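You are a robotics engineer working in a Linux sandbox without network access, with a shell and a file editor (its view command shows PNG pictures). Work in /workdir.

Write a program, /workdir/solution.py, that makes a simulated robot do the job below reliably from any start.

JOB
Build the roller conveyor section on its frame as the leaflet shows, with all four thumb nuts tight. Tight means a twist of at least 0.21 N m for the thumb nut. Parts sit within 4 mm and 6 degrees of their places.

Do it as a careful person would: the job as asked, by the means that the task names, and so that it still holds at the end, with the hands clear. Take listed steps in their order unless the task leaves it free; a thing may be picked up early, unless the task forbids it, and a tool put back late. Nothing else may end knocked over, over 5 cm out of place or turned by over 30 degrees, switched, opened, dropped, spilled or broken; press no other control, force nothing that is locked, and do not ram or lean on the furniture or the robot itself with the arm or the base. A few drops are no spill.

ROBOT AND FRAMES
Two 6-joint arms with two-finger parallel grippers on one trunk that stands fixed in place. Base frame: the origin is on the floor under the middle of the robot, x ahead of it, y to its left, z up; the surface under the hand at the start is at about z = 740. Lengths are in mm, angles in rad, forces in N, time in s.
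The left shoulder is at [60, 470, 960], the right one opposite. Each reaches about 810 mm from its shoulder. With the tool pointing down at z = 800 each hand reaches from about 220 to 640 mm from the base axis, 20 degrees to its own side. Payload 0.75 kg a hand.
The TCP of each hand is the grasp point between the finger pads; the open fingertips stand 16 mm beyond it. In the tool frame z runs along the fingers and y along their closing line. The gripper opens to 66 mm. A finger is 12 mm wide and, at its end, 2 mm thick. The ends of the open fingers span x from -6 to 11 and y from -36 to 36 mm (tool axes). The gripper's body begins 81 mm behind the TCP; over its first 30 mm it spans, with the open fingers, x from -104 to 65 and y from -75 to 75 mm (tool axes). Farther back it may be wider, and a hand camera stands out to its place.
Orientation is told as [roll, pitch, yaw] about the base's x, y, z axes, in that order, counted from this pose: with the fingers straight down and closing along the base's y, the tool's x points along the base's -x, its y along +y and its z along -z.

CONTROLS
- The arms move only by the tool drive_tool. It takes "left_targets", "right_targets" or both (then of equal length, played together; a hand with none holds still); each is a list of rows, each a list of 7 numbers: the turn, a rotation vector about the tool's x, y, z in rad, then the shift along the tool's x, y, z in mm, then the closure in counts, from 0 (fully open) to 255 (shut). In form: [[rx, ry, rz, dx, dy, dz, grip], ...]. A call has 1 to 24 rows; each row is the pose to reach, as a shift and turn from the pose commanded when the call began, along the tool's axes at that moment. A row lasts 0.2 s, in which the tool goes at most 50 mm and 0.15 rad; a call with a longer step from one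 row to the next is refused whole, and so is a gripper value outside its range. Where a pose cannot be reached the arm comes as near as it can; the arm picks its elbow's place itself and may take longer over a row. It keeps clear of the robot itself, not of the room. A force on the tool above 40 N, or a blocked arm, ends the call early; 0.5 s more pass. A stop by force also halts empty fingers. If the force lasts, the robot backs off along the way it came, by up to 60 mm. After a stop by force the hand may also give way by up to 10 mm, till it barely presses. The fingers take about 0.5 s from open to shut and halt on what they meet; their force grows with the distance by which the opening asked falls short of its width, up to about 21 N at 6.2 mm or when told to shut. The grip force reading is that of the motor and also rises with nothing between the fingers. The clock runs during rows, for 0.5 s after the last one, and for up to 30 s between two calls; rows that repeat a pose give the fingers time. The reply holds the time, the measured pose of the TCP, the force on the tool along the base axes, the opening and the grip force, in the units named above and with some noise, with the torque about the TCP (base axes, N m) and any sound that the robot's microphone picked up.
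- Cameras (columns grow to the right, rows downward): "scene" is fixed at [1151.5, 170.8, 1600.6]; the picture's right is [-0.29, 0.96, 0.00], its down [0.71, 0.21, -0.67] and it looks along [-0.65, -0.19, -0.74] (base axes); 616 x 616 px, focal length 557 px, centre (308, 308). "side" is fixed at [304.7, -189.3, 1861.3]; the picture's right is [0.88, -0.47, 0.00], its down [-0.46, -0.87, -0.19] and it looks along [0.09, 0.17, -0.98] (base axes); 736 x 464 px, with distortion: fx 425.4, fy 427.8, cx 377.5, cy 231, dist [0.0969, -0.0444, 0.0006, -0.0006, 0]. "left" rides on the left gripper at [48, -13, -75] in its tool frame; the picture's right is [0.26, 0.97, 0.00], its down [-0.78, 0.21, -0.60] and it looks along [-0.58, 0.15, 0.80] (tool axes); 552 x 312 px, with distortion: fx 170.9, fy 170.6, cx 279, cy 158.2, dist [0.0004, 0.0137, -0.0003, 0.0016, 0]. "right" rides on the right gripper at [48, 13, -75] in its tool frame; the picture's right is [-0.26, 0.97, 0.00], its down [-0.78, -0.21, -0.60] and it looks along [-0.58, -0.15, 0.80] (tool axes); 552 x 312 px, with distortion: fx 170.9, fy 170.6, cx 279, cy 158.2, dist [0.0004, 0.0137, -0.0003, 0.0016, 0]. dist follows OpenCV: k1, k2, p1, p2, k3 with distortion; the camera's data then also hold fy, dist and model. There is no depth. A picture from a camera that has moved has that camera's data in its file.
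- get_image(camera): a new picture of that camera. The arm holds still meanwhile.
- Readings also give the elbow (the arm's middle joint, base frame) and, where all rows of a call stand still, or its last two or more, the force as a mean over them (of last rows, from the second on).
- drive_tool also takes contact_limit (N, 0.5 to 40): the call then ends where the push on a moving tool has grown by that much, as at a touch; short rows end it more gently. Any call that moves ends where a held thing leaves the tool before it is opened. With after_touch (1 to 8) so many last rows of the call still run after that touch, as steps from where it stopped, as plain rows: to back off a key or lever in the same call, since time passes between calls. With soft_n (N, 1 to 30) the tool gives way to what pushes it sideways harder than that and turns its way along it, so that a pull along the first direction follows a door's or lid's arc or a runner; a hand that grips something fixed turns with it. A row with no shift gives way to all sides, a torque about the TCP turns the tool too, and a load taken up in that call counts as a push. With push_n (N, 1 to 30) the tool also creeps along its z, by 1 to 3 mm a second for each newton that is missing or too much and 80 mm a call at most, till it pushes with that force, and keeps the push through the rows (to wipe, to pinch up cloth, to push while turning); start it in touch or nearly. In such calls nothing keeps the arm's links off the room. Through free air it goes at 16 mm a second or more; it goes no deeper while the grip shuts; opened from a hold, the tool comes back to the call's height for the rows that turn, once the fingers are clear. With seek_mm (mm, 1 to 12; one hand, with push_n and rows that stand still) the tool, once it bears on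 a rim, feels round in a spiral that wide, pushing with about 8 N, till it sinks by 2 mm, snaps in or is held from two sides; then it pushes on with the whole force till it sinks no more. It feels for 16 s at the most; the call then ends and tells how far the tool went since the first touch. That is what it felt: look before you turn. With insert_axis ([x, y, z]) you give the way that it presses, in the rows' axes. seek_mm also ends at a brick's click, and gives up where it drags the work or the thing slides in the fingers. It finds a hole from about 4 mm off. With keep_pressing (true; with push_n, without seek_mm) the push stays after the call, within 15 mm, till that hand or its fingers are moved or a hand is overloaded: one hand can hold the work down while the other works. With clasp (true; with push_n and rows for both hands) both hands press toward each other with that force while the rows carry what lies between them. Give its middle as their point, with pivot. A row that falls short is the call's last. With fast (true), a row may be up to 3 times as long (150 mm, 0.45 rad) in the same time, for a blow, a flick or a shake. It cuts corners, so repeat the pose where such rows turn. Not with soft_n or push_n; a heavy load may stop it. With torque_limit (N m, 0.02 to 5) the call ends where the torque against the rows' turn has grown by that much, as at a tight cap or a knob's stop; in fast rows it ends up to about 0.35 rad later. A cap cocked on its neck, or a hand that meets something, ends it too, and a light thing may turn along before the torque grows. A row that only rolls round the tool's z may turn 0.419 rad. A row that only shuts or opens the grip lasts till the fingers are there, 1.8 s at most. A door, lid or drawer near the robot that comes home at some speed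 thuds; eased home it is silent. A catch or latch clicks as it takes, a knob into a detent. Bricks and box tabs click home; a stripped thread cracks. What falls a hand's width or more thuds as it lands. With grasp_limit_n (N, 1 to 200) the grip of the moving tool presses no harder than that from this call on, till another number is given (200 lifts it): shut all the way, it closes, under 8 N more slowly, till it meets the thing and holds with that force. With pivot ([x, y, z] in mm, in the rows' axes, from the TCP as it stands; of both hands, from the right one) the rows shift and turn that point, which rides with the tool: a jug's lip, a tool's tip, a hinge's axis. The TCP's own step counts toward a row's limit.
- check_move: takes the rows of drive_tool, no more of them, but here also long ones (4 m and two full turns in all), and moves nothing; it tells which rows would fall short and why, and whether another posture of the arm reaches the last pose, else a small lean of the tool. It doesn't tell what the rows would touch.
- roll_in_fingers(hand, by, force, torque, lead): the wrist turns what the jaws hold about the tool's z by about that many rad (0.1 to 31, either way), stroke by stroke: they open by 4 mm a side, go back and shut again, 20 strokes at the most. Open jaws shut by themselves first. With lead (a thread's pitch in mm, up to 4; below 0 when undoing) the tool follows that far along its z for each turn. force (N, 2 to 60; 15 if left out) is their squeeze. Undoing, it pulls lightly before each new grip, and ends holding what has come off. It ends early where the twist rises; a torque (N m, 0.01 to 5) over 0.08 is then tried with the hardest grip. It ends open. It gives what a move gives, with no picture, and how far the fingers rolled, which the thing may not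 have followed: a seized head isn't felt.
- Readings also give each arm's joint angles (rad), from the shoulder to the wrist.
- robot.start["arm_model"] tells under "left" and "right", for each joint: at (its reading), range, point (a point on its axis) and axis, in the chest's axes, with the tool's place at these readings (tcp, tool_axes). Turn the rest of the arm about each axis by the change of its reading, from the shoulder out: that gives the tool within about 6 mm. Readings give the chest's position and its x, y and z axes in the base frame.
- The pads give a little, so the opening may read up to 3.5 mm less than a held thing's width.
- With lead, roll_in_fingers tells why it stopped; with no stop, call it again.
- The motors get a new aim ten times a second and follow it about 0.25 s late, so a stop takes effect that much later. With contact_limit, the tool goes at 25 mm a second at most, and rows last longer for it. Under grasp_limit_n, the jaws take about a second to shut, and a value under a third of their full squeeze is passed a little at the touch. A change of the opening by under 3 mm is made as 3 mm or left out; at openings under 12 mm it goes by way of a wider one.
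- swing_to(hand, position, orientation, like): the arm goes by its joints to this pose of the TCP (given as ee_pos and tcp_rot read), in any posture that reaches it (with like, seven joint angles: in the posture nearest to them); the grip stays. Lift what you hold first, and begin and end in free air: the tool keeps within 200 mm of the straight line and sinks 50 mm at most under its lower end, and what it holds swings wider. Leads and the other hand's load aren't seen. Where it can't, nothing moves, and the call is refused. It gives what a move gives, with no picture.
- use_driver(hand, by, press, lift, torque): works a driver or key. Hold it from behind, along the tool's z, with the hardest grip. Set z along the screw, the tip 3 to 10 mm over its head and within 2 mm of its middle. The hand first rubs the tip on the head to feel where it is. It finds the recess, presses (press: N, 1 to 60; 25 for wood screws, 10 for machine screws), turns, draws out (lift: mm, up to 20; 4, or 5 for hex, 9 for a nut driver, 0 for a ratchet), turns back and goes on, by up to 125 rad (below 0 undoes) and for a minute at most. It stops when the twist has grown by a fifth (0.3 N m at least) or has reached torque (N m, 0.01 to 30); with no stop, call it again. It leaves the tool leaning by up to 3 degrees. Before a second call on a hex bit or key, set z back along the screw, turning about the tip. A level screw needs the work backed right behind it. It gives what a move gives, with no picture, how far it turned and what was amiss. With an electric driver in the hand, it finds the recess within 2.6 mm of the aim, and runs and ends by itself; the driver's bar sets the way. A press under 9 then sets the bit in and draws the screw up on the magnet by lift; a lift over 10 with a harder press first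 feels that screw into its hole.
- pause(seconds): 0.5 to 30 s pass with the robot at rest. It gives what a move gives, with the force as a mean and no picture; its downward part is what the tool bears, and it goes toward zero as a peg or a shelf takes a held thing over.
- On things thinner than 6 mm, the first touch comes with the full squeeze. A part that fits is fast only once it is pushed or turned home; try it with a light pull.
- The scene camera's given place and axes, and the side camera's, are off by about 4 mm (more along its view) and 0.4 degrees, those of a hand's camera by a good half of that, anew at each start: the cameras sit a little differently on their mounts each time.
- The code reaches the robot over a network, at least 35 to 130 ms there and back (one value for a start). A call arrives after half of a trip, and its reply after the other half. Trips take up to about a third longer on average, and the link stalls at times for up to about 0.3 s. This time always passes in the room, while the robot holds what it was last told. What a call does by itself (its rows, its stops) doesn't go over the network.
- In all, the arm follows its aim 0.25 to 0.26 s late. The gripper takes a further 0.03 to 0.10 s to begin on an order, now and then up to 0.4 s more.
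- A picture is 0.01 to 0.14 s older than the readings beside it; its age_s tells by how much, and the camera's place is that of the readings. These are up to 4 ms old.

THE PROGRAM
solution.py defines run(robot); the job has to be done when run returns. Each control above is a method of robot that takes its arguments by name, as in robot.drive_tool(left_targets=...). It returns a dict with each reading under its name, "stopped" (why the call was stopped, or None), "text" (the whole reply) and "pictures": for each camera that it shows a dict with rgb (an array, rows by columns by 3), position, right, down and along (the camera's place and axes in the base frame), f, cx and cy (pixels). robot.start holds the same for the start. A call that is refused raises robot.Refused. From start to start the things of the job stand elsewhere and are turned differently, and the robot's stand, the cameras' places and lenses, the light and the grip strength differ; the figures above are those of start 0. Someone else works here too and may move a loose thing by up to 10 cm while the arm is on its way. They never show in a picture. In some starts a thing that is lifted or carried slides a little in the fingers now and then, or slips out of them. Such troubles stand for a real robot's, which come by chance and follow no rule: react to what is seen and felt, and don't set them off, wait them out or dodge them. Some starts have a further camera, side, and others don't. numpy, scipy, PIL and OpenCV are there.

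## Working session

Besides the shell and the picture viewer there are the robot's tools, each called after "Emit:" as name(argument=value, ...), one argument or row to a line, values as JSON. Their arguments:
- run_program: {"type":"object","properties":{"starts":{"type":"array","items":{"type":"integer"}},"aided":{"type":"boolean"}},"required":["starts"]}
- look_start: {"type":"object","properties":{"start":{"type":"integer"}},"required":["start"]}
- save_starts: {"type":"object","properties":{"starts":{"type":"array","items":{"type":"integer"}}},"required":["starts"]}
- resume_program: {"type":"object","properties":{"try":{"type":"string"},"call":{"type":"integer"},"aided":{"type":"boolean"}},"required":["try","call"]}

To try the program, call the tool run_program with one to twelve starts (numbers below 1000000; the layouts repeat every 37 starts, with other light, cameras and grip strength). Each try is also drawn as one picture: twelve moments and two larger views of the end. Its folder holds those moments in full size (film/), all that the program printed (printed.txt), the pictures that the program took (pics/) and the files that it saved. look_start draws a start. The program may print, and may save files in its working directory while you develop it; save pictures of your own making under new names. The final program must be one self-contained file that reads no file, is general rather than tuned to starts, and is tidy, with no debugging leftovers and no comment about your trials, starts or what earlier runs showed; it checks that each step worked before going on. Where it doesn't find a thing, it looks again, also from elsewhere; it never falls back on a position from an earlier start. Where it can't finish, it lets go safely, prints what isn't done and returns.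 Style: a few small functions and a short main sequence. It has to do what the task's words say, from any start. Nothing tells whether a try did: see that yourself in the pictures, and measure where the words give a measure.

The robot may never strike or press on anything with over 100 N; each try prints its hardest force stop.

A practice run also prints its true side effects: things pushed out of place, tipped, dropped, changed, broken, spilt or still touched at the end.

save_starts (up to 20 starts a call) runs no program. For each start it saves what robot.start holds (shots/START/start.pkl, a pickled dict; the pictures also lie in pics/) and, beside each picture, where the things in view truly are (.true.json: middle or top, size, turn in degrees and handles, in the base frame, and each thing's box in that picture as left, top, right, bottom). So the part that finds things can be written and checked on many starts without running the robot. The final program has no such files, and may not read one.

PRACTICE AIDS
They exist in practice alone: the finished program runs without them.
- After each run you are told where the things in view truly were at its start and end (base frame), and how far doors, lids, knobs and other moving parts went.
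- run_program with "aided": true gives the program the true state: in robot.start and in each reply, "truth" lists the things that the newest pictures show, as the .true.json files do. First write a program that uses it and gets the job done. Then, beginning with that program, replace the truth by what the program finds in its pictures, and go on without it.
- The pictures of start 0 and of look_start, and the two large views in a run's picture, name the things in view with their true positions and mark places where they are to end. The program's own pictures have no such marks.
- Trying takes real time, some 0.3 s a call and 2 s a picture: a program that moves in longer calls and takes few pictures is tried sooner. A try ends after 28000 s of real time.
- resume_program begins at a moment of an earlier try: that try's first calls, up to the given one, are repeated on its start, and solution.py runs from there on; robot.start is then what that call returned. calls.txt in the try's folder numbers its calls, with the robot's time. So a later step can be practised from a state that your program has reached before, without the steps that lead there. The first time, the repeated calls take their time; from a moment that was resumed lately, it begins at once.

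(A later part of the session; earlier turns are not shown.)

Emit:
run_program(
  starts=[185021,222022,259023,296024,333025,370026,407027,444028,481029,518030,555031,592032],
)

```text
start 185021: the program ran to its end; ended at 1659 s after 1001 calls; force stops 0; side effects: none; picture: runs/073_start185021/film.png
truly, at the start (base frame, mm): steel roller middle [443.0, 245.0, 761.0], turned 0.0 degrees; steel roller middle [551.0, 245.0, 761.0], turned 180.0 degrees; steel roller middle [599.0, 245.0, 761.0], turned 0.0 degrees; brake roller middle [495.0, 245.0, 761.0], turned 0.0 degrees; steel roller middle [703.0, 245.0, 761.0], turned 0.0 degrees; brake roller middle [651.0, 245.0, 761.0], turned 0.0 degrees; end stop middle [620.0, -415.0, 789.0], turned -90.0 degrees; guide bar middle [601.0, -275.0, 748.0], turned -1.0 degrees; guide bar middle [620.0, -353.0, 748.0], turned 4.0 degrees; thumb nut middle [373.0, -210.0, 748.0], turned 38.0 degrees; thumb nut middle [438.0, 117.0, 748.0], turned -100.0 degrees; thumb nut middle [398.0, -19.0, 748.0], turned -35.0 degrees; thumb nut middle [412.0, -93.0, 748.0], turned -12.0 degrees
truly, at the end (base frame, mm): steel roller middle [598.0, -15.0, 780.0], turned 90.0 degrees; steel roller middle [599.0, 35.0, 780.0], turned -90.0 degrees; steel roller middle [597.0, -115.0, 780.0], turned -90.0 degrees; brake roller middle [599.0, -65.0, 780.0], turned 90.0 degrees; steel roller middle [599.0, 85.0, 780.0], turned -90.0 degrees; brake roller middle [597.0, -164.0, 780.0], turned -90.0 degrees; end stop middle [599.0, -201.0, 791.0], turned -90.0 degrees; guide bar middle [509.0, -50.0, 796.0], turned -90.0 degrees; guide bar middle [688.0, -50.0, 796.0], turned 90.0 degrees; thumb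 nut middle [510.0, -159.0, 812.0], turned -157.0 degrees; thumb nut middle [510.0, 61.0, 812.0], turned 37.0 degrees; thumb nut middle [688.0, 61.0, 812.0], turned -169.0 degrees; thumb nut middle [688.0, -159.0, 812.0], turned 112.0 degrees
Setback: the right arm was stopped: stopped in row 6 (right hand): the held thing left the tool; the commanded pose is now the measured one

start 222022: the program ran to its end; ended at 1615 s after 972 calls; force stops 0; side effects: none; picture: runs/073_start222022/film.png
truly, at the start (base frame, mm): steel roller middle [343.0, 345.0, 761.0], turned 0.0 degrees; steel roller middle [451.0, 345.0, 761.0], turned 180.0 degrees; steel roller middle [499.0, 345.0, 761.0], turned 0.0 degrees; brake roller middle [395.0, 345.0, 761.0], turned 0.0 degrees; steel roller middle [603.0, 345.0, 761.0], turned 0.0 degrees; brake roller middle [551.0, 345.0, 761.0], turned 0.0 degrees; end stop middle [520.0, -315.0, 789.0], turned -90.0 degrees; guide bar middle [547.0, -433.0, 748.0], turned 162.0 degrees; guide bar middle [500.0, -231.0, 748.0], turned -4.0 degrees; thumb nut middle [325.0, 56.0, 748.0], turned 147.0 degrees; thumb nut middle [302.0, 115.0, 748.0], turned 61.0 degrees; thumb nut middle [353.0, -32.0, 748.0], turned -174.0 degrees; thumb nut middle [342.0, -171.0, 748.0], turned -167.0 degrees; conveyor frame middle [500.0, 50.0, 777.0], turned -90.0 degrees
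truly, at the end (base frame, mm): steel roller middle [499.0, 84.0, 780.0], turned 90.0 degrees; steel roller middle [501.0, 134.0, 780.0], turned -90.0 degrees; steel roller middle [498.0, -16.0, 780.0], turned 90.0 degrees; brake roller middle [497.0, -66.0, 780.0], turned 90.0 degrees; steel roller middle [501.0, 184.0, 780.0], turned 90.0 degrees; brake roller middle [498.0, 34.0, 780.0], turned 90.0 degrees; end stop middle [497.0, -102.0, 791.0], turned -91.0 degrees; guide bar middle [587.0, 50.0, 796.0], turned 90.0 degrees; guide bar middle [410.0, 51.0, 796.0], turned -90.0 degrees; thumb nut middle [589.0, 159.0, 812.0], turned -66.0 degrees; thumb nut middle [411.0, 160.0, 812.0], turned -149.0 degrees; thumb nut middle [409.0, -60.0, 812.0], turned 26.0 degrees; thumb nut middle [587.0, -61.0, 812.0], turned -40.0 degrees

start 259023: the program ran to its end; ended at 1680 s after 1017 calls; force stops 0; side effects: none; picture: runs/073_start259023/film.png
truly, at the start (base frame, mm): steel roller middle [443.0, 245.0, 761.0], turned 0.0 degrees; steel roller middle [551.0, 245.0, 761.0], turned 180.0 degrees; steel roller middle [599.0, 245.0, 761.0], turned 0.0 degrees; brake roller middle [495.0, 245.0, 761.0], turned 0.0 degrees; steel roller middle [703.0, 245.0, 761.0], turned 0.0 degrees; brake roller middle [651.0, 245.0, 761.0], turned 0.0 degrees; end stop middle [620.0, -415.0, 789.0], turned -90.0 degrees; guide bar middle [566.0, -259.0, 748.0], turned -1.0 degrees; guide bar middle [716.0, -332.0, 748.0], turned 174.0 degrees; thumb nut middle [429.0, -51.0, 748.0], turned -100.0 degrees; thumb nut middle [445.0, 101.0, 748.0], turned 111.0 degrees; thumb nut middle [458.0, -105.0, 748.0], turned -142.0 degrees; thumb nut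 middle [425.0, 11.0, 748.0], turned -7.0 degrees; conveyor frame middle [600.0, -50.0, 777.0], turned -90.0 degrees
truly, at the end (base frame, mm): steel roller middle [600.0, -15.0, 780.0], turned -90.0 degrees; steel roller middle [599.0, 35.0, 780.0], turned -90.0 degrees; steel roller middle [599.0, -115.0, 780.0], turned -90.0 degrees; brake roller middle [600.0, -64.0, 780.0], turned -90.0 degrees; steel roller middle [601.0, 85.0, 780.0], turned -90.0 degrees; brake roller middle [599.0, -165.0, 780.0], turned -90.0 degrees; end stop middle [600.0, -201.0, 791.0], turned -90.0 degrees; guide bar middle [512.0, -49.0, 796.0], turned -90.0 degrees; guide bar middle [689.0, -49.0, 796.0], turned -90.0 degrees; thumb nut middle [689.0, -160.0, 812.0], turned 31.0 degrees; thumb nut middle [511.0, 60.0, 812.0], turned -120.0 degrees; thumb nut middle [511.0, -160.0, 812.0], turned 24.0 degrees; thumb nut middle [689.0, 60.0, 812.0], turned 81.0 degrees
Setback: the guide bar is not where it was

start 296024: the program ran to its end; ended at 1546 s after 925 calls; force stops 0; side effects: none; picture: runs/073_start296024/film.png
truly, at the start (base frame, mm): steel roller middle [343.0, 345.0, 761.0], turned 0.0 degrees; steel roller middle [451.0, 345.0, 761.0], turned 180.0 degrees; steel roller middle [499.0, 345.0, 761.0], turned 0.0 degrees; brake roller middle [395.0, 345.0, 761.0], turned 0.0 degrees; steel roller middle [603.0, 345.0, 761.0], turned 0.0 degrees; brake roller middle [551.0, 345.0, 761.0], turned 0.0 degrees; end stop middle [520.0, -315.0, 789.0], turned -90.0 degrees; guide bar middle [508.0, -177.0, 748.0], turned 0.0 degrees; guide bar middle [574.0, -402.0, 748.0], turned 2.0 degrees; thumb nut middle [308.0, 62.0, 748.0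], turned 175.0 degrees; thumb nut middle [326.0, 142.0, 748.0], turned 167.0 degrees; thumb nut middle [310.0, -88.0, 748.0], turned 152.0 degrees; thumb nut middle [339.0, -15.0, 748.0], turned 29.0 degrees; conveyor frame middle [500.0, 50.0, 777.0], turned -90.0 degrees
truly, at the end (base frame, mm): steel roller middle [498.0, 83.0, 780.0], turned 90.0 degrees; steel roller middle [500.0, 133.0, 780.0], turned -90.0 degrees; steel roller middle [498.0, -17.0, 780.0], turned 90.0 degrees; brake roller middle [498.0, -66.0, 780.0], turned 90.0 degrees; steel roller middle [499.0, 183.0, 780.0], turned 90.0 degrees; brake roller middle [500.0, 33.0, 780.0], turned 90.0 degrees; end stop middle [498.0, -103.0, 791.0], turned -90.0 degrees; guide bar middle [411.0, 50.0, 796.0], turned -90.0 degrees; guide bar middle [588.0, 49.0, 796.0], turned -90.0 degrees; thumb nut middle [588.0, 159.0, 812.0], turned -27.0 degrees; thumb nut middle [410.0, 159.0, 812.0], turned -66.0 degrees; thumb nut middle [410.0, -61.0, 812.0], turned -45.0 degrees; thumb nut middle [588.0, -61.0, 812.0], turned 146.0 degrees

start 333025: the program ran to its end; ended at 1551 s after 929 calls; force stops 0; side effects: none; picture: runs/073_start333025/film.png
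truly, at the start (base frame, mm): steel roller middle [393.0, 395.0, 761.0], turned 0.0 degrees; steel roller middle [501.0, 395.0, 761.0], turned 180.0 degrees; steel roller middle [549.0, 395.0, 761.0], turned 0.0 degrees; brake roller middle [445.0, 395.0, 761.0], turned 0.0 degrees; steel roller middle [653.0, 395.0, 761.0], turned 0.0 degrees; brake roller middle [601.0, 395.0, 761.0], turned 0.0 degrees; end stop middle [570.0, -265.0, 789.0], turned -90.0 degrees; guide bar middle [561.0, -148.0, 748.0], turned -10.0 degrees; guide bar middle [509.0, -354.0, 748.0], turned 8.0 degrees; thumb nut middle [378.0, 248.0, 748.0], turned -144.0 degrees; thumb nut middle [350.0, 169.0, 748.0], turned 8.0 degrees; thumb nut middle [353.0, -57.0, 748.0], turned -44.0 degrees; thumb nut middle [352.0, 48.0, 748.0], turned 19.0 degrees; conveyor frame middle [550.0, 100.0, 777.0], turned -90.0 degrees
truly, at the end (base frame, mm): steel roller middle [550.0, 133.0, 780.0], turned 90.0 degrees; steel roller middle [550.0, 183.0, 780.0], turned -90.0 degrees; steel roller middle [548.0, 33.0, 780.0], turned 90.0 degrees; brake roller middle [547.0, -16.0, 780.0], turned 90.0 degrees; steel roller middle [552.0, 233.0, 780.0], turned 90.0 degrees; brake roller middle [549.0, 84.0, 780.0], turned 90.0 degrees; end stop middle [548.0, -53.0, 791.0], turned -91.0 degrees; guide bar middle [461.0, 100.0, 796.0], turned 90.0 degrees; guide bar middle [639.0, 99.0, 796.0], turned -91.0 degrees; thumb nut middle [461.0, 210.0, 812.0], turned -26.0 degrees; thumb nut middle [639.0, 209.0, 812.0], turned 150.0 degrees; thumb nut middle [460.0, -10.0, 812.0], turned 85.0 degrees; thumb nut middle [638.0, -11.0, 812.0], turned -169.0 degrees
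Setback: the guide bar has been moved

start 370026: the program ran to its end; ended at 1562 s after 915 calls; force stops 0; side effects: none; picture: runs/073_start370026/film.png
truly, at the start (base frame, mm): steel roller middle [343.0, 295.0, 761.0], turned 0.0 degrees; steel roller middle [451.0, 295.0, 761.0], turned 180.0 degrees; steel roller middle [499.0, 295.0, 761.0], turned 0.0 degrees; brake roller middle [395.0, 295.0, 761.0], turned 0.0 degrees; steel roller middle [603.0, 295.0, 761.0], turned 0.0 degrees; brake roller middle [551.0, 295.0, 761.0], turned 0.0 degrees; end stop middle [520.0, -365.0, 789.0], turned -90.0 degrees; guide bar middle [560.0, -476.0, 748.0], turned -11.0 degrees; guide bar middle [450.0, -264.0, 748.0], turned 154.0 degrees; thumb nut middle [321.0, 124.0, 748.0], turned -61.0 degrees; thumb nut middle [271.0, -21.0, 748.0], turned 36.0 degrees; thumb nut middle [341.0, 23.0, 748.0], turned -26.0 degrees; thumb nut middle [345.0, -77.0, 748.0], turned 158.0 degrees; conveyor frame middle [500.0, 0.0, 777.0], turned -90.0 degrees
truly, at the end (base frame, mm): steel roller middle [499.0, 34.0, 780.0], turned 90.0 degrees; steel roller middle [500.0, 84.0, 780.0], turned -90.0 degrees; steel roller middle [499.0, -65.0, 780.0], turned -90.0 degrees; brake roller middle [500.0, -116.0, 780.0], turned 90.0 degrees; steel roller middle [499.0, 134.0, 780.0], turned 90.0 degrees; brake roller middle [500.0, -16.0, 780.0], turned 90.0 degrees; end stop middle [499.0, -152.0, 791.0], turned -90.0 degrees; guide bar middle [587.0, -1.0, 796.0], turned -90.0 degrees; guide bar middle [410.0, -1.0, 796.0], turned 90.0 degrees; thumb nut middle [410.0, 109.0, 812.0], turned 75.0 degrees; thumb nut middle [588.0, -110.0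, 812.0], turned 165.0 degrees; thumb nut middle [588.0, 110.0, 812.0], turned 147.0 degrees; thumb nut middle [410.0, -111.0, 812.0], turned -64.0 degrees

start 407027: the program ran to its end; ended at 1651 s after 994 calls; force stops 0; side effects: none; picture: runs/073_start407027/film.png
truly, at the start (base frame, mm): steel roller middle [443.0, 345.0, 761.0], turned 0.0 degrees; steel roller middle [551.0, 345.0, 761.0], turned 180.0 degrees; steel roller middle [599.0, 345.0, 761.0], turned 0.0 degrees; brake roller middle [495.0, 345.0, 761.0], turned 0.0 degrees; steel roller middle [703.0, 345.0, 761.0], turned 0.0 degrees; brake roller middle [651.0, 345.0, 761.0], turned 0.0 degrees; end stop middle [620.0, -315.0, 789.0], turned -90.0 degrees; guide bar middle [610.0, -235.0, 748.0], turned 175.0 degrees; guide bar middle [577.0, -396.0, 748.0], turned 176.0 degrees; thumb nut middle [437.0, 220.0, 748.0], turned 100.0 degrees; thumb nut middle [400.0, -183.0, 748.0], turned 146.0 degrees; thumb nut middle [445.0, -19.0, 748.0], turned 105.0 degrees; thumb nut middle [420.0, -103.0, 748.0], turned -177.0 degrees; conveyor frame middle [600.0, 50.0, 777.0], turned -90.0 degrees
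truly, at the end (base frame, mm): steel roller middle [601.0, 85.0, 780.0], turned 90.0 degrees; steel roller middle [601.0, 135.0, 780.0], turned -90.0 degrees; steel roller middle [600.0, -15.0, 780.0], turned 90.0 degrees; brake roller middle [598.0, -64.0, 780.0], turned -90.0 degrees; steel roller middle [600.0, 185.0, 780.0], turned -90.0 degrees; brake roller middle [599.0, 34.0, 780.0], turned 90.0 degrees; end stop middle [598.0, -102.0, 791.0], turned -90.0 degrees; guide bar middle [510.0, 51.0, 796.0], turned 90.0 degrees; guide bar middle [689.0, 50.0, 796.0], turned 90.0 degrees; thumb nut middle [510.0, 160.0, 812.0], turned -148.0 degrees; thumb nut middle [510.0, -60.0, 812.0], turned -72.0 degrees; thumb nut middle [688.0, 160.0, 812.0], turned -152.0 degrees; thumb nut middle [688.0, -60.0, 812.0], turned -54.0 degrees

start 444028: the program ran to its end; ended at 1512 s after 920 calls; force stops 0; side effects: none; picture: runs/073_start444028/film.png
truly, at the start (base frame, mm): steel roller middle [393.0, 345.0, 761.0], turned 0.0 degrees; steel roller middle [501.0, 345.0, 761.0], turned 180.0 degrees; steel roller middle [549.0, 345.0, 761.0], turned 0.0 degrees; brake roller middle [445.0, 345.0, 761.0], turned 0.0 degrees; steel roller middle [653.0, 345.0, 761.0], turned 0.0 degrees; brake roller middle [601.0, 345.0, 761.0], turned 0.0 degrees; end stop middle [570.0, -315.0, 789.0], turned -90.0 degrees; guide bar middle [492.0, -407.0, 748.0], turned 21.0 degrees; guide bar middle [474.0, -216.0, 748.0], turned 165.0 degrees; thumb nut middle [411.0, 476.0, 748.0], turned -145.0 degrees; thumb nut middle [376.0, -114.0, 748.0], turned -76.0 degrees; thumb nut middle [410.0, -52.0, 748.0], turned -13.0 degrees; thumb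 nut middle [352.0, 65.0, 748.0], turned 96.0 degrees; conveyor frame middle [550.0, 50.0, 777.0], turned -90.0 degrees
truly, at the end (base frame, mm): steel roller middle [549.0, 84.0, 780.0], turned 90.0 degrees; steel roller middle [550.0, 134.0, 780.0], turned -91.0 degrees; steel roller middle [548.0, -16.0, 780.0], turned 90.0 degrees; brake roller middle [549.0, -66.0, 780.0], turned 90.0 degrees; steel roller middle [548.0, 184.0, 780.0], turned 90.0 degrees; brake roller middle [548.0, 34.0, 780.0], turned 90.0 degrees; end stop middle [546.0, -103.0, 791.0], turned -91.0 degrees; guide bar middle [638.0, 49.0, 796.0], turned -90.0 degrees; guide bar middle [460.0, 49.0, 796.0], turned 90.0 degrees; thumb nut middle [460.0, 160.0, 812.0], turned -65.0 degrees; thumb nut middle [459.0, -60.0, 812.0], turned 116.0 degrees; thumb nut middle [637.0, -61.0, 812.0], turned 146.0 degrees; thumb nut middle [638.0, 159.0, 812.0], turned -96.0 degrees

start 481029: the program ran to its end; ended at 1468 s after 891 calls; force stops 0; side effects: none; picture: runs/073_start481029/film.png
truly, at the start (base frame, mm): steel roller middle [293.0, 395.0, 761.0], turned 0.0 degrees; steel roller middle [401.0, 395.0, 761.0], turned 180.0 degrees; steel roller middle [449.0, 395.0, 761.0], turned 0.0 degrees; brake roller middle [345.0, 395.0, 761.0], turned 0.0 degrees; steel roller middle [553.0, 395.0, 761.0], turned 0.0 degrees; brake roller middle [501.0, 395.0, 761.0], turned 0.0 degrees; end stop middle [470.0, -265.0, 789.0], turned -90.0 degrees; guide bar middle [429.0, -111.0, 748.0], turned -2.0 degrees; guide bar middle [555.0, -182.0, 748.0], turned -174.0 degrees; thumb nut middle [239.0, 127.0, 748.0], turned -167.0 degrees; thumb nut middle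 [241.0, 278.0, 748.0], turned -145.0 degrees; thumb nut middle [232.0, 208.0, 748.0], turned 70.0 degrees; thumb nut middle [296.0, 119.0, 748.0], turned 18.0 degrees; conveyor frame middle [450.0, 100.0, 777.0], turned -90.0 degrees
truly, at the end (base frame, mm): steel roller middle [451.0, 233.0, 780.0], turned 90.0 degrees; steel roller middle [450.0, 133.0, 780.0], turned -91.0 degrees; steel roller middle [449.0, 33.0, 780.0], turned 90.0 degrees; brake roller middle [448.0, 83.0, 780.0], turned 90.0 degrees; steel roller middle [450.0, 183.0, 780.0], turned 90.0 degrees; brake roller middle [448.0, -17.0, 780.0], turned 90.0 degrees; end stop middle [446.0, -53.0, 791.0], turned -91.0 degrees; guide bar middle [539.0, 99.0, 796.0], turned 90.0 degrees; guide bar middle [360.0, 100.0, 796.0], turned -90.0 degrees; thumb nut middle [537.0, -12.0, 812.0], turned 48.0 degrees; thumb nut middle [361.0, 209.0, 812.0], turned -61.0 degrees; thumb nut middle [539.0, 208.0, 812.0], turned -54.0 degrees; thumb nut middle [359.0, -11.0, 812.0], turned 79.0 degrees

start 518030: the program ran to its end; ended at 1707 s after 986 calls; force stops 0; side effects: none; picture: runs/073_start518030/film.png
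truly, at the start (base frame, mm): steel roller middle [393.0, 245.0, 761.0], turned 0.0 degrees; steel roller middle [501.0, 245.0, 761.0], turned 180.0 degrees; steel roller middle [549.0, 245.0, 761.0], turned 0.0 degrees; brake roller middle [445.0, 245.0, 761.0], turned 0.0 degrees; steel roller middle [653.0, 245.0, 761.0], turned 0.0 degrees; brake roller middle [601.0, 245.0, 761.0], turned 0.0 degrees; end stop middle [570.0, -415.0, 789.0], turned -90.0 degrees; guide bar middle [540.0, -265.0, 748.0], turned 3.0 degrees; guide bar middle [582.0, -347.0, 748.0], turned -9.0 degrees; thumb nut middle [372.0, 97.0, 748.0], turned -21.0 degrees; thumb nut middle [326.0, -136.0, 748.0], turned 81.0 degrees; thumb nut middle [363.0, -72.0, 748.0], turned 35.0 degrees; thumb nut middle [349.0, -218.0, 748.0], turned 1.0 degrees; conveyor frame middle [550.0, -50.0, 777.0], turned -90.0 degrees
truly, at the end (base frame, mm): steel roller middle [549.0, -15.0, 780.0], turned 90.0 degrees; steel roller middle [549.0, 35.0, 780.0], turned -90.0 degrees; steel roller middle [549.0, -114.0, 780.0], turned -90.0 degrees; brake roller middle [548.0, -165.0, 780.0], turned 90.0 degrees; steel roller middle [548.0, 85.0, 780.0], turned -90.0 degrees; brake roller middle [549.0, -65.0, 780.0], turned 90.0 degrees; end stop middle [550.0, -202.0, 791.0], turned -90.0 degrees; guide bar middle [460.0, -49.0, 796.0], turned -90.0 degrees; guide bar middle [638.0, -49.0, 796.0], turned -90.0 degrees; thumb nut middle [459.0, 60.0, 812.0], turned 99.0 degrees; thumb nut middle [638.0, -159.0, 812.0], turned -146.0 degrees; thumb nut middle [637.0, 61.0, 812.0], turned -98.0 degrees; thumb nut middle [460.0, -160.0, 812.0], turned 162.0 degrees
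Setback: the thumb nut has been moved

start 555031: the program ran to its end; ended at 1604 s after 947 calls; force stops 0; side effects: none; picture: runs/073_start555031/film.png
truly, at the start (base frame, mm): steel roller middle [343.0, 395.0, 761.0], turned 0.0 degrees; steel roller middle [451.0, 395.0, 761.0], turned 180.0 degrees; steel roller middle [499.0, 395.0, 761.0], turned 0.0 degrees; brake roller middle [395.0, 395.0, 761.0], turned 0.0 degrees; steel roller middle [603.0, 395.0, 761.0], turned 0.0 degrees; brake roller middle [551.0, 395.0, 761.0], turned 0.0 degrees; end stop middle [520.0, -265.0, 789.0], turned -90.0 degrees; guide bar middle [418.0, -136.0, 748.0], turned 177.0 degrees; guide bar middle [420.0, -201.0, 748.0], turned -3.0 degrees; thumb nut middle [310.0, 153.0, 748.0], turned 135.0 degrees; thumb nut middle [638.0, 63.0, 748.0], turned -89.0 degrees; thumb nut middle [359.0, -7.0, 748.0], turned -49.0 degrees; thumb nut middle [292.0, -79.0, 748.0], turned 164.0 degrees; conveyor frame middle [500.0, 100.0, 777.0], turned -90.0 degrees
truly, at the end (base frame, mm): steel roller middle [499.0, 233.0, 780.0], turned 90.0 degrees; steel roller middle [498.0, 133.0, 780.0], turned -90.0 degrees; steel roller middle [498.0, 34.0, 780.0], turned -91.0 degrees; brake roller middle [498.0, 83.0, 780.0], turned 90.0 degrees; steel roller middle [500.0, 183.0, 780.0], turned 90.0 degrees; brake roller middle [499.0, -17.0, 780.0], turned 90.0 degrees; end stop middle [497.0, -53.0, 791.0], turned -91.0 degrees; guide bar middle [588.0, 99.0, 796.0], turned -90.0 degrees; guide bar middle [410.0, 99.0, 796.0], turned -90.0 degrees; thumb nut middle [410.0, 209.0, 812.0], turned -143.0 degrees; thumb nut middle [588.0, 208.0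, 812.0], turned -45.0 degrees; thumb nut middle [587.0, -12.0, 812.0], turned 102.0 degrees; thumb nut middle [409.0, -11.0, 812.0], turned -61.0 degrees
Setback: the thumb nut has been moved
Setback: the right arm was stopped: stopped in row 5 (right hand): the held thing left the tool; the commanded pose is now the measured one

start 592032: the program ran to its end; ended at 1499 s after 922 calls; force stops 0; side effects: none; picture: runs/073_start592032/film.png
truly, at the start (base frame, mm): steel roller middle [393.0, 295.0, 761.0], turned 0.0 degrees; steel roller middle [501.0, 295.0, 761.0], turned 180.0 degrees; steel roller middle [549.0, 295.0, 761.0], turned 0.0 degrees; brake roller middle [445.0, 295.0, 761.0], turned 0.0 degrees; steel roller middle [653.0, 295.0, 761.0], turned 0.0 degrees; brake roller middle [601.0, 295.0, 761.0], turned 0.0 degrees; end stop middle [570.0, -365.0, 789.0], turned -90.0 degrees; guide bar middle [497.0, -241.0, 748.0], turned -4.0 degrees; guide bar middle [524.0, -468.0, 748.0], turned -174.0 degrees; thumb nut middle [383.0, 21.0, 748.0], turned -82.0 degrees; thumb nut middle [312.0, -144.0, 748.0], turned 133.0 degrees; thumb nut middle [364.0, 149.0, 748.0], turned -28.0 degrees; thumb nut middle [411.0, -312.0, 748.0], turned 180.0 degrees; conveyor frame middle [550.0, 0.0, 777.0], turned -90.0 degrees
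truly, at the end (base frame, mm): steel roller middle [549.0, 34.0, 780.0], turned 90.0 degrees; steel roller middle [549.0, 84.0, 780.0], turned -90.0 degrees; steel roller middle [548.0, -66.0, 780.0], turned 90.0 degrees; brake roller middle [547.0, -115.0, 780.0], turned -90.0 degrees; steel roller middle [550.0, 134.0, 780.0], turned -90.0 degrees; brake roller middle [549.0, -16.0, 780.0], turned 90.0 degrees; end stop middle [549.0, -152.0, 791.0], turned -90.0 degrees; guide bar middle [461.0, 0.0, 796.0], turned -90.0 degrees; guide bar middle [638.0, 0.0, 796.0], turned 90.0 degrees; thumb nut middle [638.0, 110.0, 812.0], turned 86.0 degrees; thumb nut middle [638.0, -110.0, 812.0], turned -140.0 degrees; thumb nut middle [460.0, 110.0, 812.0], turned 93.0 degrees; thumb nut middle [460.0, -110.0, 812.0], turned 103.0 degrees
```

```bash
cd /workdir && head -5 runs/073_start185021/calls.txt | cut -c1-250; grep -n -i 'left the tool\|stopped' runs/073_*/calls.txt | cut -c1-220 | head; ls runs/073_start185021/pics | wc -l; cmp solution.py runs/073_start185021/solution.py && echo same
```

```text
1 2.0 s swing_to
2 4.0 s swing_to
3 7.4 s drive_tool
4 7.4 s get_image
5 11.5 s drive_tool
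284
same
```

View /workdir/runs/073_start555031/film.png

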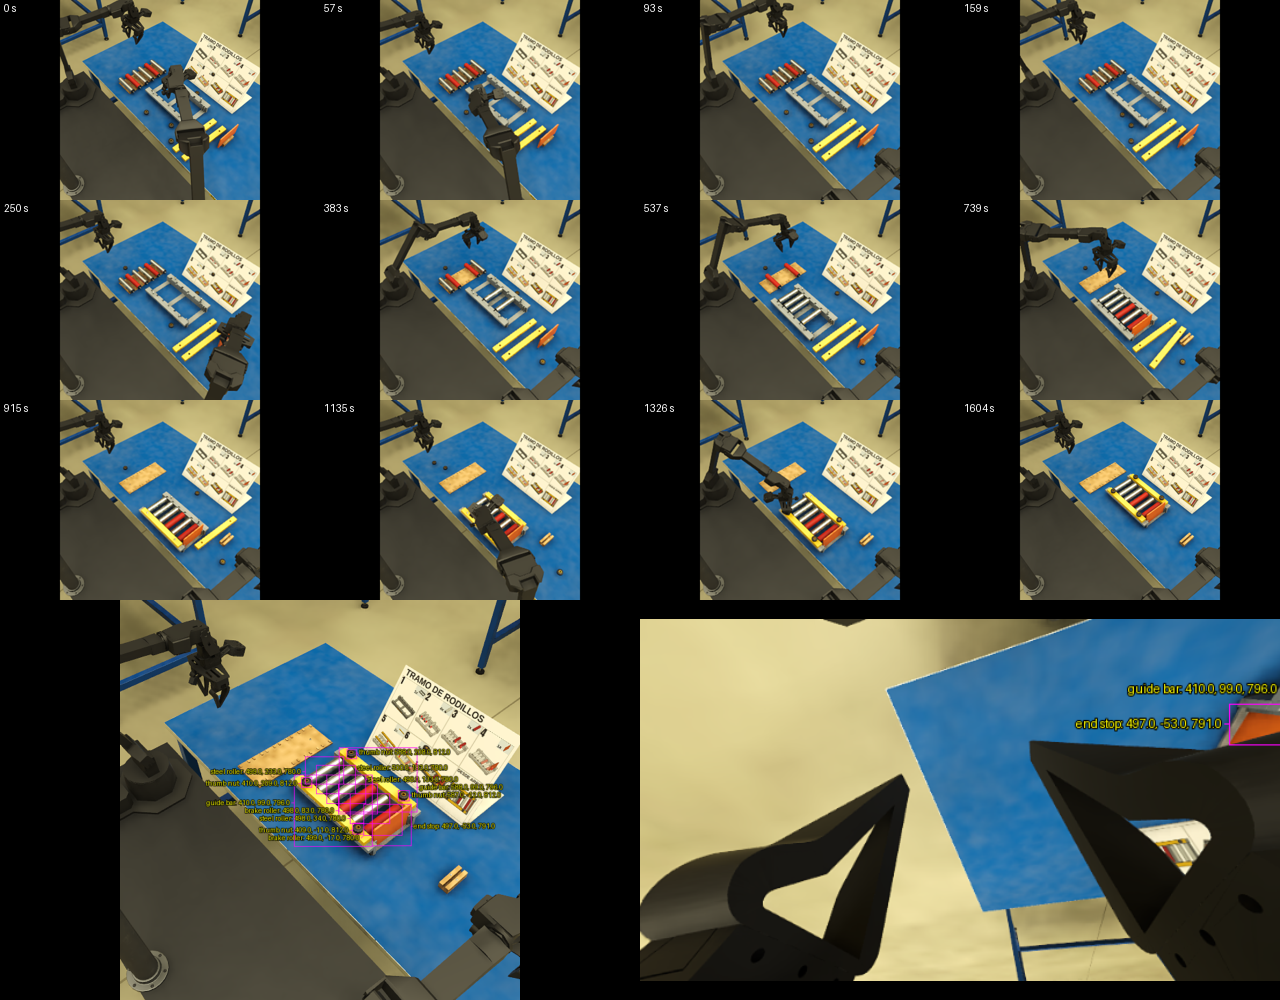

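```bash
cd /workdir && for s in 185021 555031; do echo == $s; python3 - $s <<'P'
import sys
L=[l.split() for l in open(f'/workdir/runs/073_start{sys.argv[1]}/calls.txt')]
print([ (L[i][0],L[i][1]) for i in range(len(L)-2) if L[i][3]==L[i+1][3]=='swing_to'])
P
ls runs/073_start$s/pics | grep png | tr '\n' ' ' | cut -c1-2500; echo; done
```

```text
== 185021
[('1', '2.0'), ('462', '770.8'), ('463', '771.6')]
000_left.png 000_right.png 000_scene.png 000_side.png 005_left.png 007_left.png 010_left.png 014_left.png 018_left.png 022_left.png 025_left.png 029_right.png 032_right.png 036_right.png 040_right.png 044_right.png 047_right.png 051_left.png 054_left.png 056_left.png 059_left.png 061_left.png 065_right.png 068_right.png 070_right.png 073_right.png 075_right.png 079_right.png 082_right.png 101_left.png 1026_left.png 1028_left.png 1031_left.png 1034_right.png 1059_left.png 105_left.png 1061_left.png 1063_left.png 125_right.png 128_right.png 147_left.png 150_left.png 167_left.png 171_left.png 174_right.png 198_left.png 202_left.png 206_left.png 216_right.png 217_left.png 233_left.png 236_left.png 240_left.png 251_right.png 252_left.png 264_left.png 268_left.png 272_left.png 282_right.png 283_left.png 295_left.png 299_left.png 302_left.png 311_right.png 312_left.png 323_left.png 326_left.png 338_right.png 339_left.png 354_left.png 357_left.png 362_left.png 375_right.png 376_left.png 393_left.png 397_right.png 400_right.png 412_left.png 413_right.png 429_left.png 433_left.png 436_left.png 448_right.png 449_left.png 465_left.png 469_right.png 472_right.png 482_left.png 483_right.png 496_left.png 500_right.png 503_right.png 516_left.png 518_left.png 520_left.png 522_left.png 525_right.png 527_right.png 529_right.png 533_left.png 535_left.png 537_left.png 539_left.png 541_left.png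 544_right.png 546_right.png 548_right.png 550_right.png 552_right.png 556_right.png 560_right.png 569_left.png 570_right.png 588_left.png 590_left.png 593_left.png 596_right.png 623_left.png 627_right.png 630_right.png 639_left.png 640_right.png 653_left.png 657_right.png 660_right.png 669_right.png 738_right.png 741_right.png 744_right.png 753_right.png 822_right.png 826_left.png 829_left.png 839_left.png 905_left.png 907_left.png 910_left.png 913_right.png 936_left.png 939_left.png 947_left.png 957_left.png 

== 555031
[('1', '1.6'), ('69', '134.5'), ('413', '700.9'), ('414', '701.7')]
000_left.png 000_right.png 000_scene.png 000_side.png 005_left.png 007_left.png 010_left.png 015_left.png 019_left.png 023_left.png 027_left.png 031_right.png 033_right.png 037_right.png 041_right.png 045_right.png 048_right.png 052_left.png 055_left.png 058_left.png 061_left.png 063_left.png 067_right.png 070_right.png 072_right.png 075_right.png 077_right.png 082_left.png 086_left.png 092_left.png 094_left.png 096_left.png 099_left.png 1005_left.png 1007_left.png 1009_left.png 101_left.png 104_left.png 107_right.png 110_right.png 112_right.png 115_right.png 117_right.png 122_left.png 125_left.png 145_right.png 148_right.png 166_right.png 170_right.png 189_left.png 193_left.png 204_right.png 205_left.png 218_left.png 221_left.png 225_left.png 235_right.png 236_left.png 248_left.png 252_left.png 255_left.png 265_right.png 266_left.png 285_left.png 288_left.png 292_left.png 304_right.png 305_left.png 317_left.png 319_left.png 322_left.png 325_right.png 349_left.png 353_left.png 356_left.png 366_right.png 367_left.png 382_left.png 385_left.png 389_left.png 399_right.png 400_left.png 414_left.png 418_right.png 421_right.png 430_left.png 431_right.png 446_left.png 450_right.png 453_right.png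 466_left.png 468_left.png 470_left.png 472_left.png 475_right.png 477_right.png 479_right.png 483_left.png 485_left.png 487_left.png 489_left.png 491_left.png 494_right.png 496_right.png 498_right.png 500_right.png 502_right.png 506_right.png 509_right.png 519_left.png 520_right.png 535_left.png 539_right.png 544_right.png 553_right.png 557_left.png 560_right.png 584_left.png 589_right.png 593_right.png 603_left.png 604_right.png 620_left.png 623_left.png 626_left.png 643_right.png 646_right.png 656_right.png 723_right.png 726_right.png 729_right.png 739_right.png 805_right.png 809_left.png 812_left.png 821_left.png 889_left.png 893_left.png 897_left.png 907_left.png 973_left.png 975_left.png 979_left.png 982_right.png 
```

```bash
cd /workdir && python3 - <<'P'
import cv2,numpy as np
A=[cv2.imread(f'runs/073_start185021/pics/{n}.png') for n in ('500_right','503_right','548_right')]
B=[cv2.imread(f'runs/073_start555031/pics/{n}.png') for n in ('450_right','453_right','498_right')]
cv2.imwrite('v/slips.png',np.vstack([np.hstack(A),np.hstack(B)]))
P
```

```text
(no output)
```

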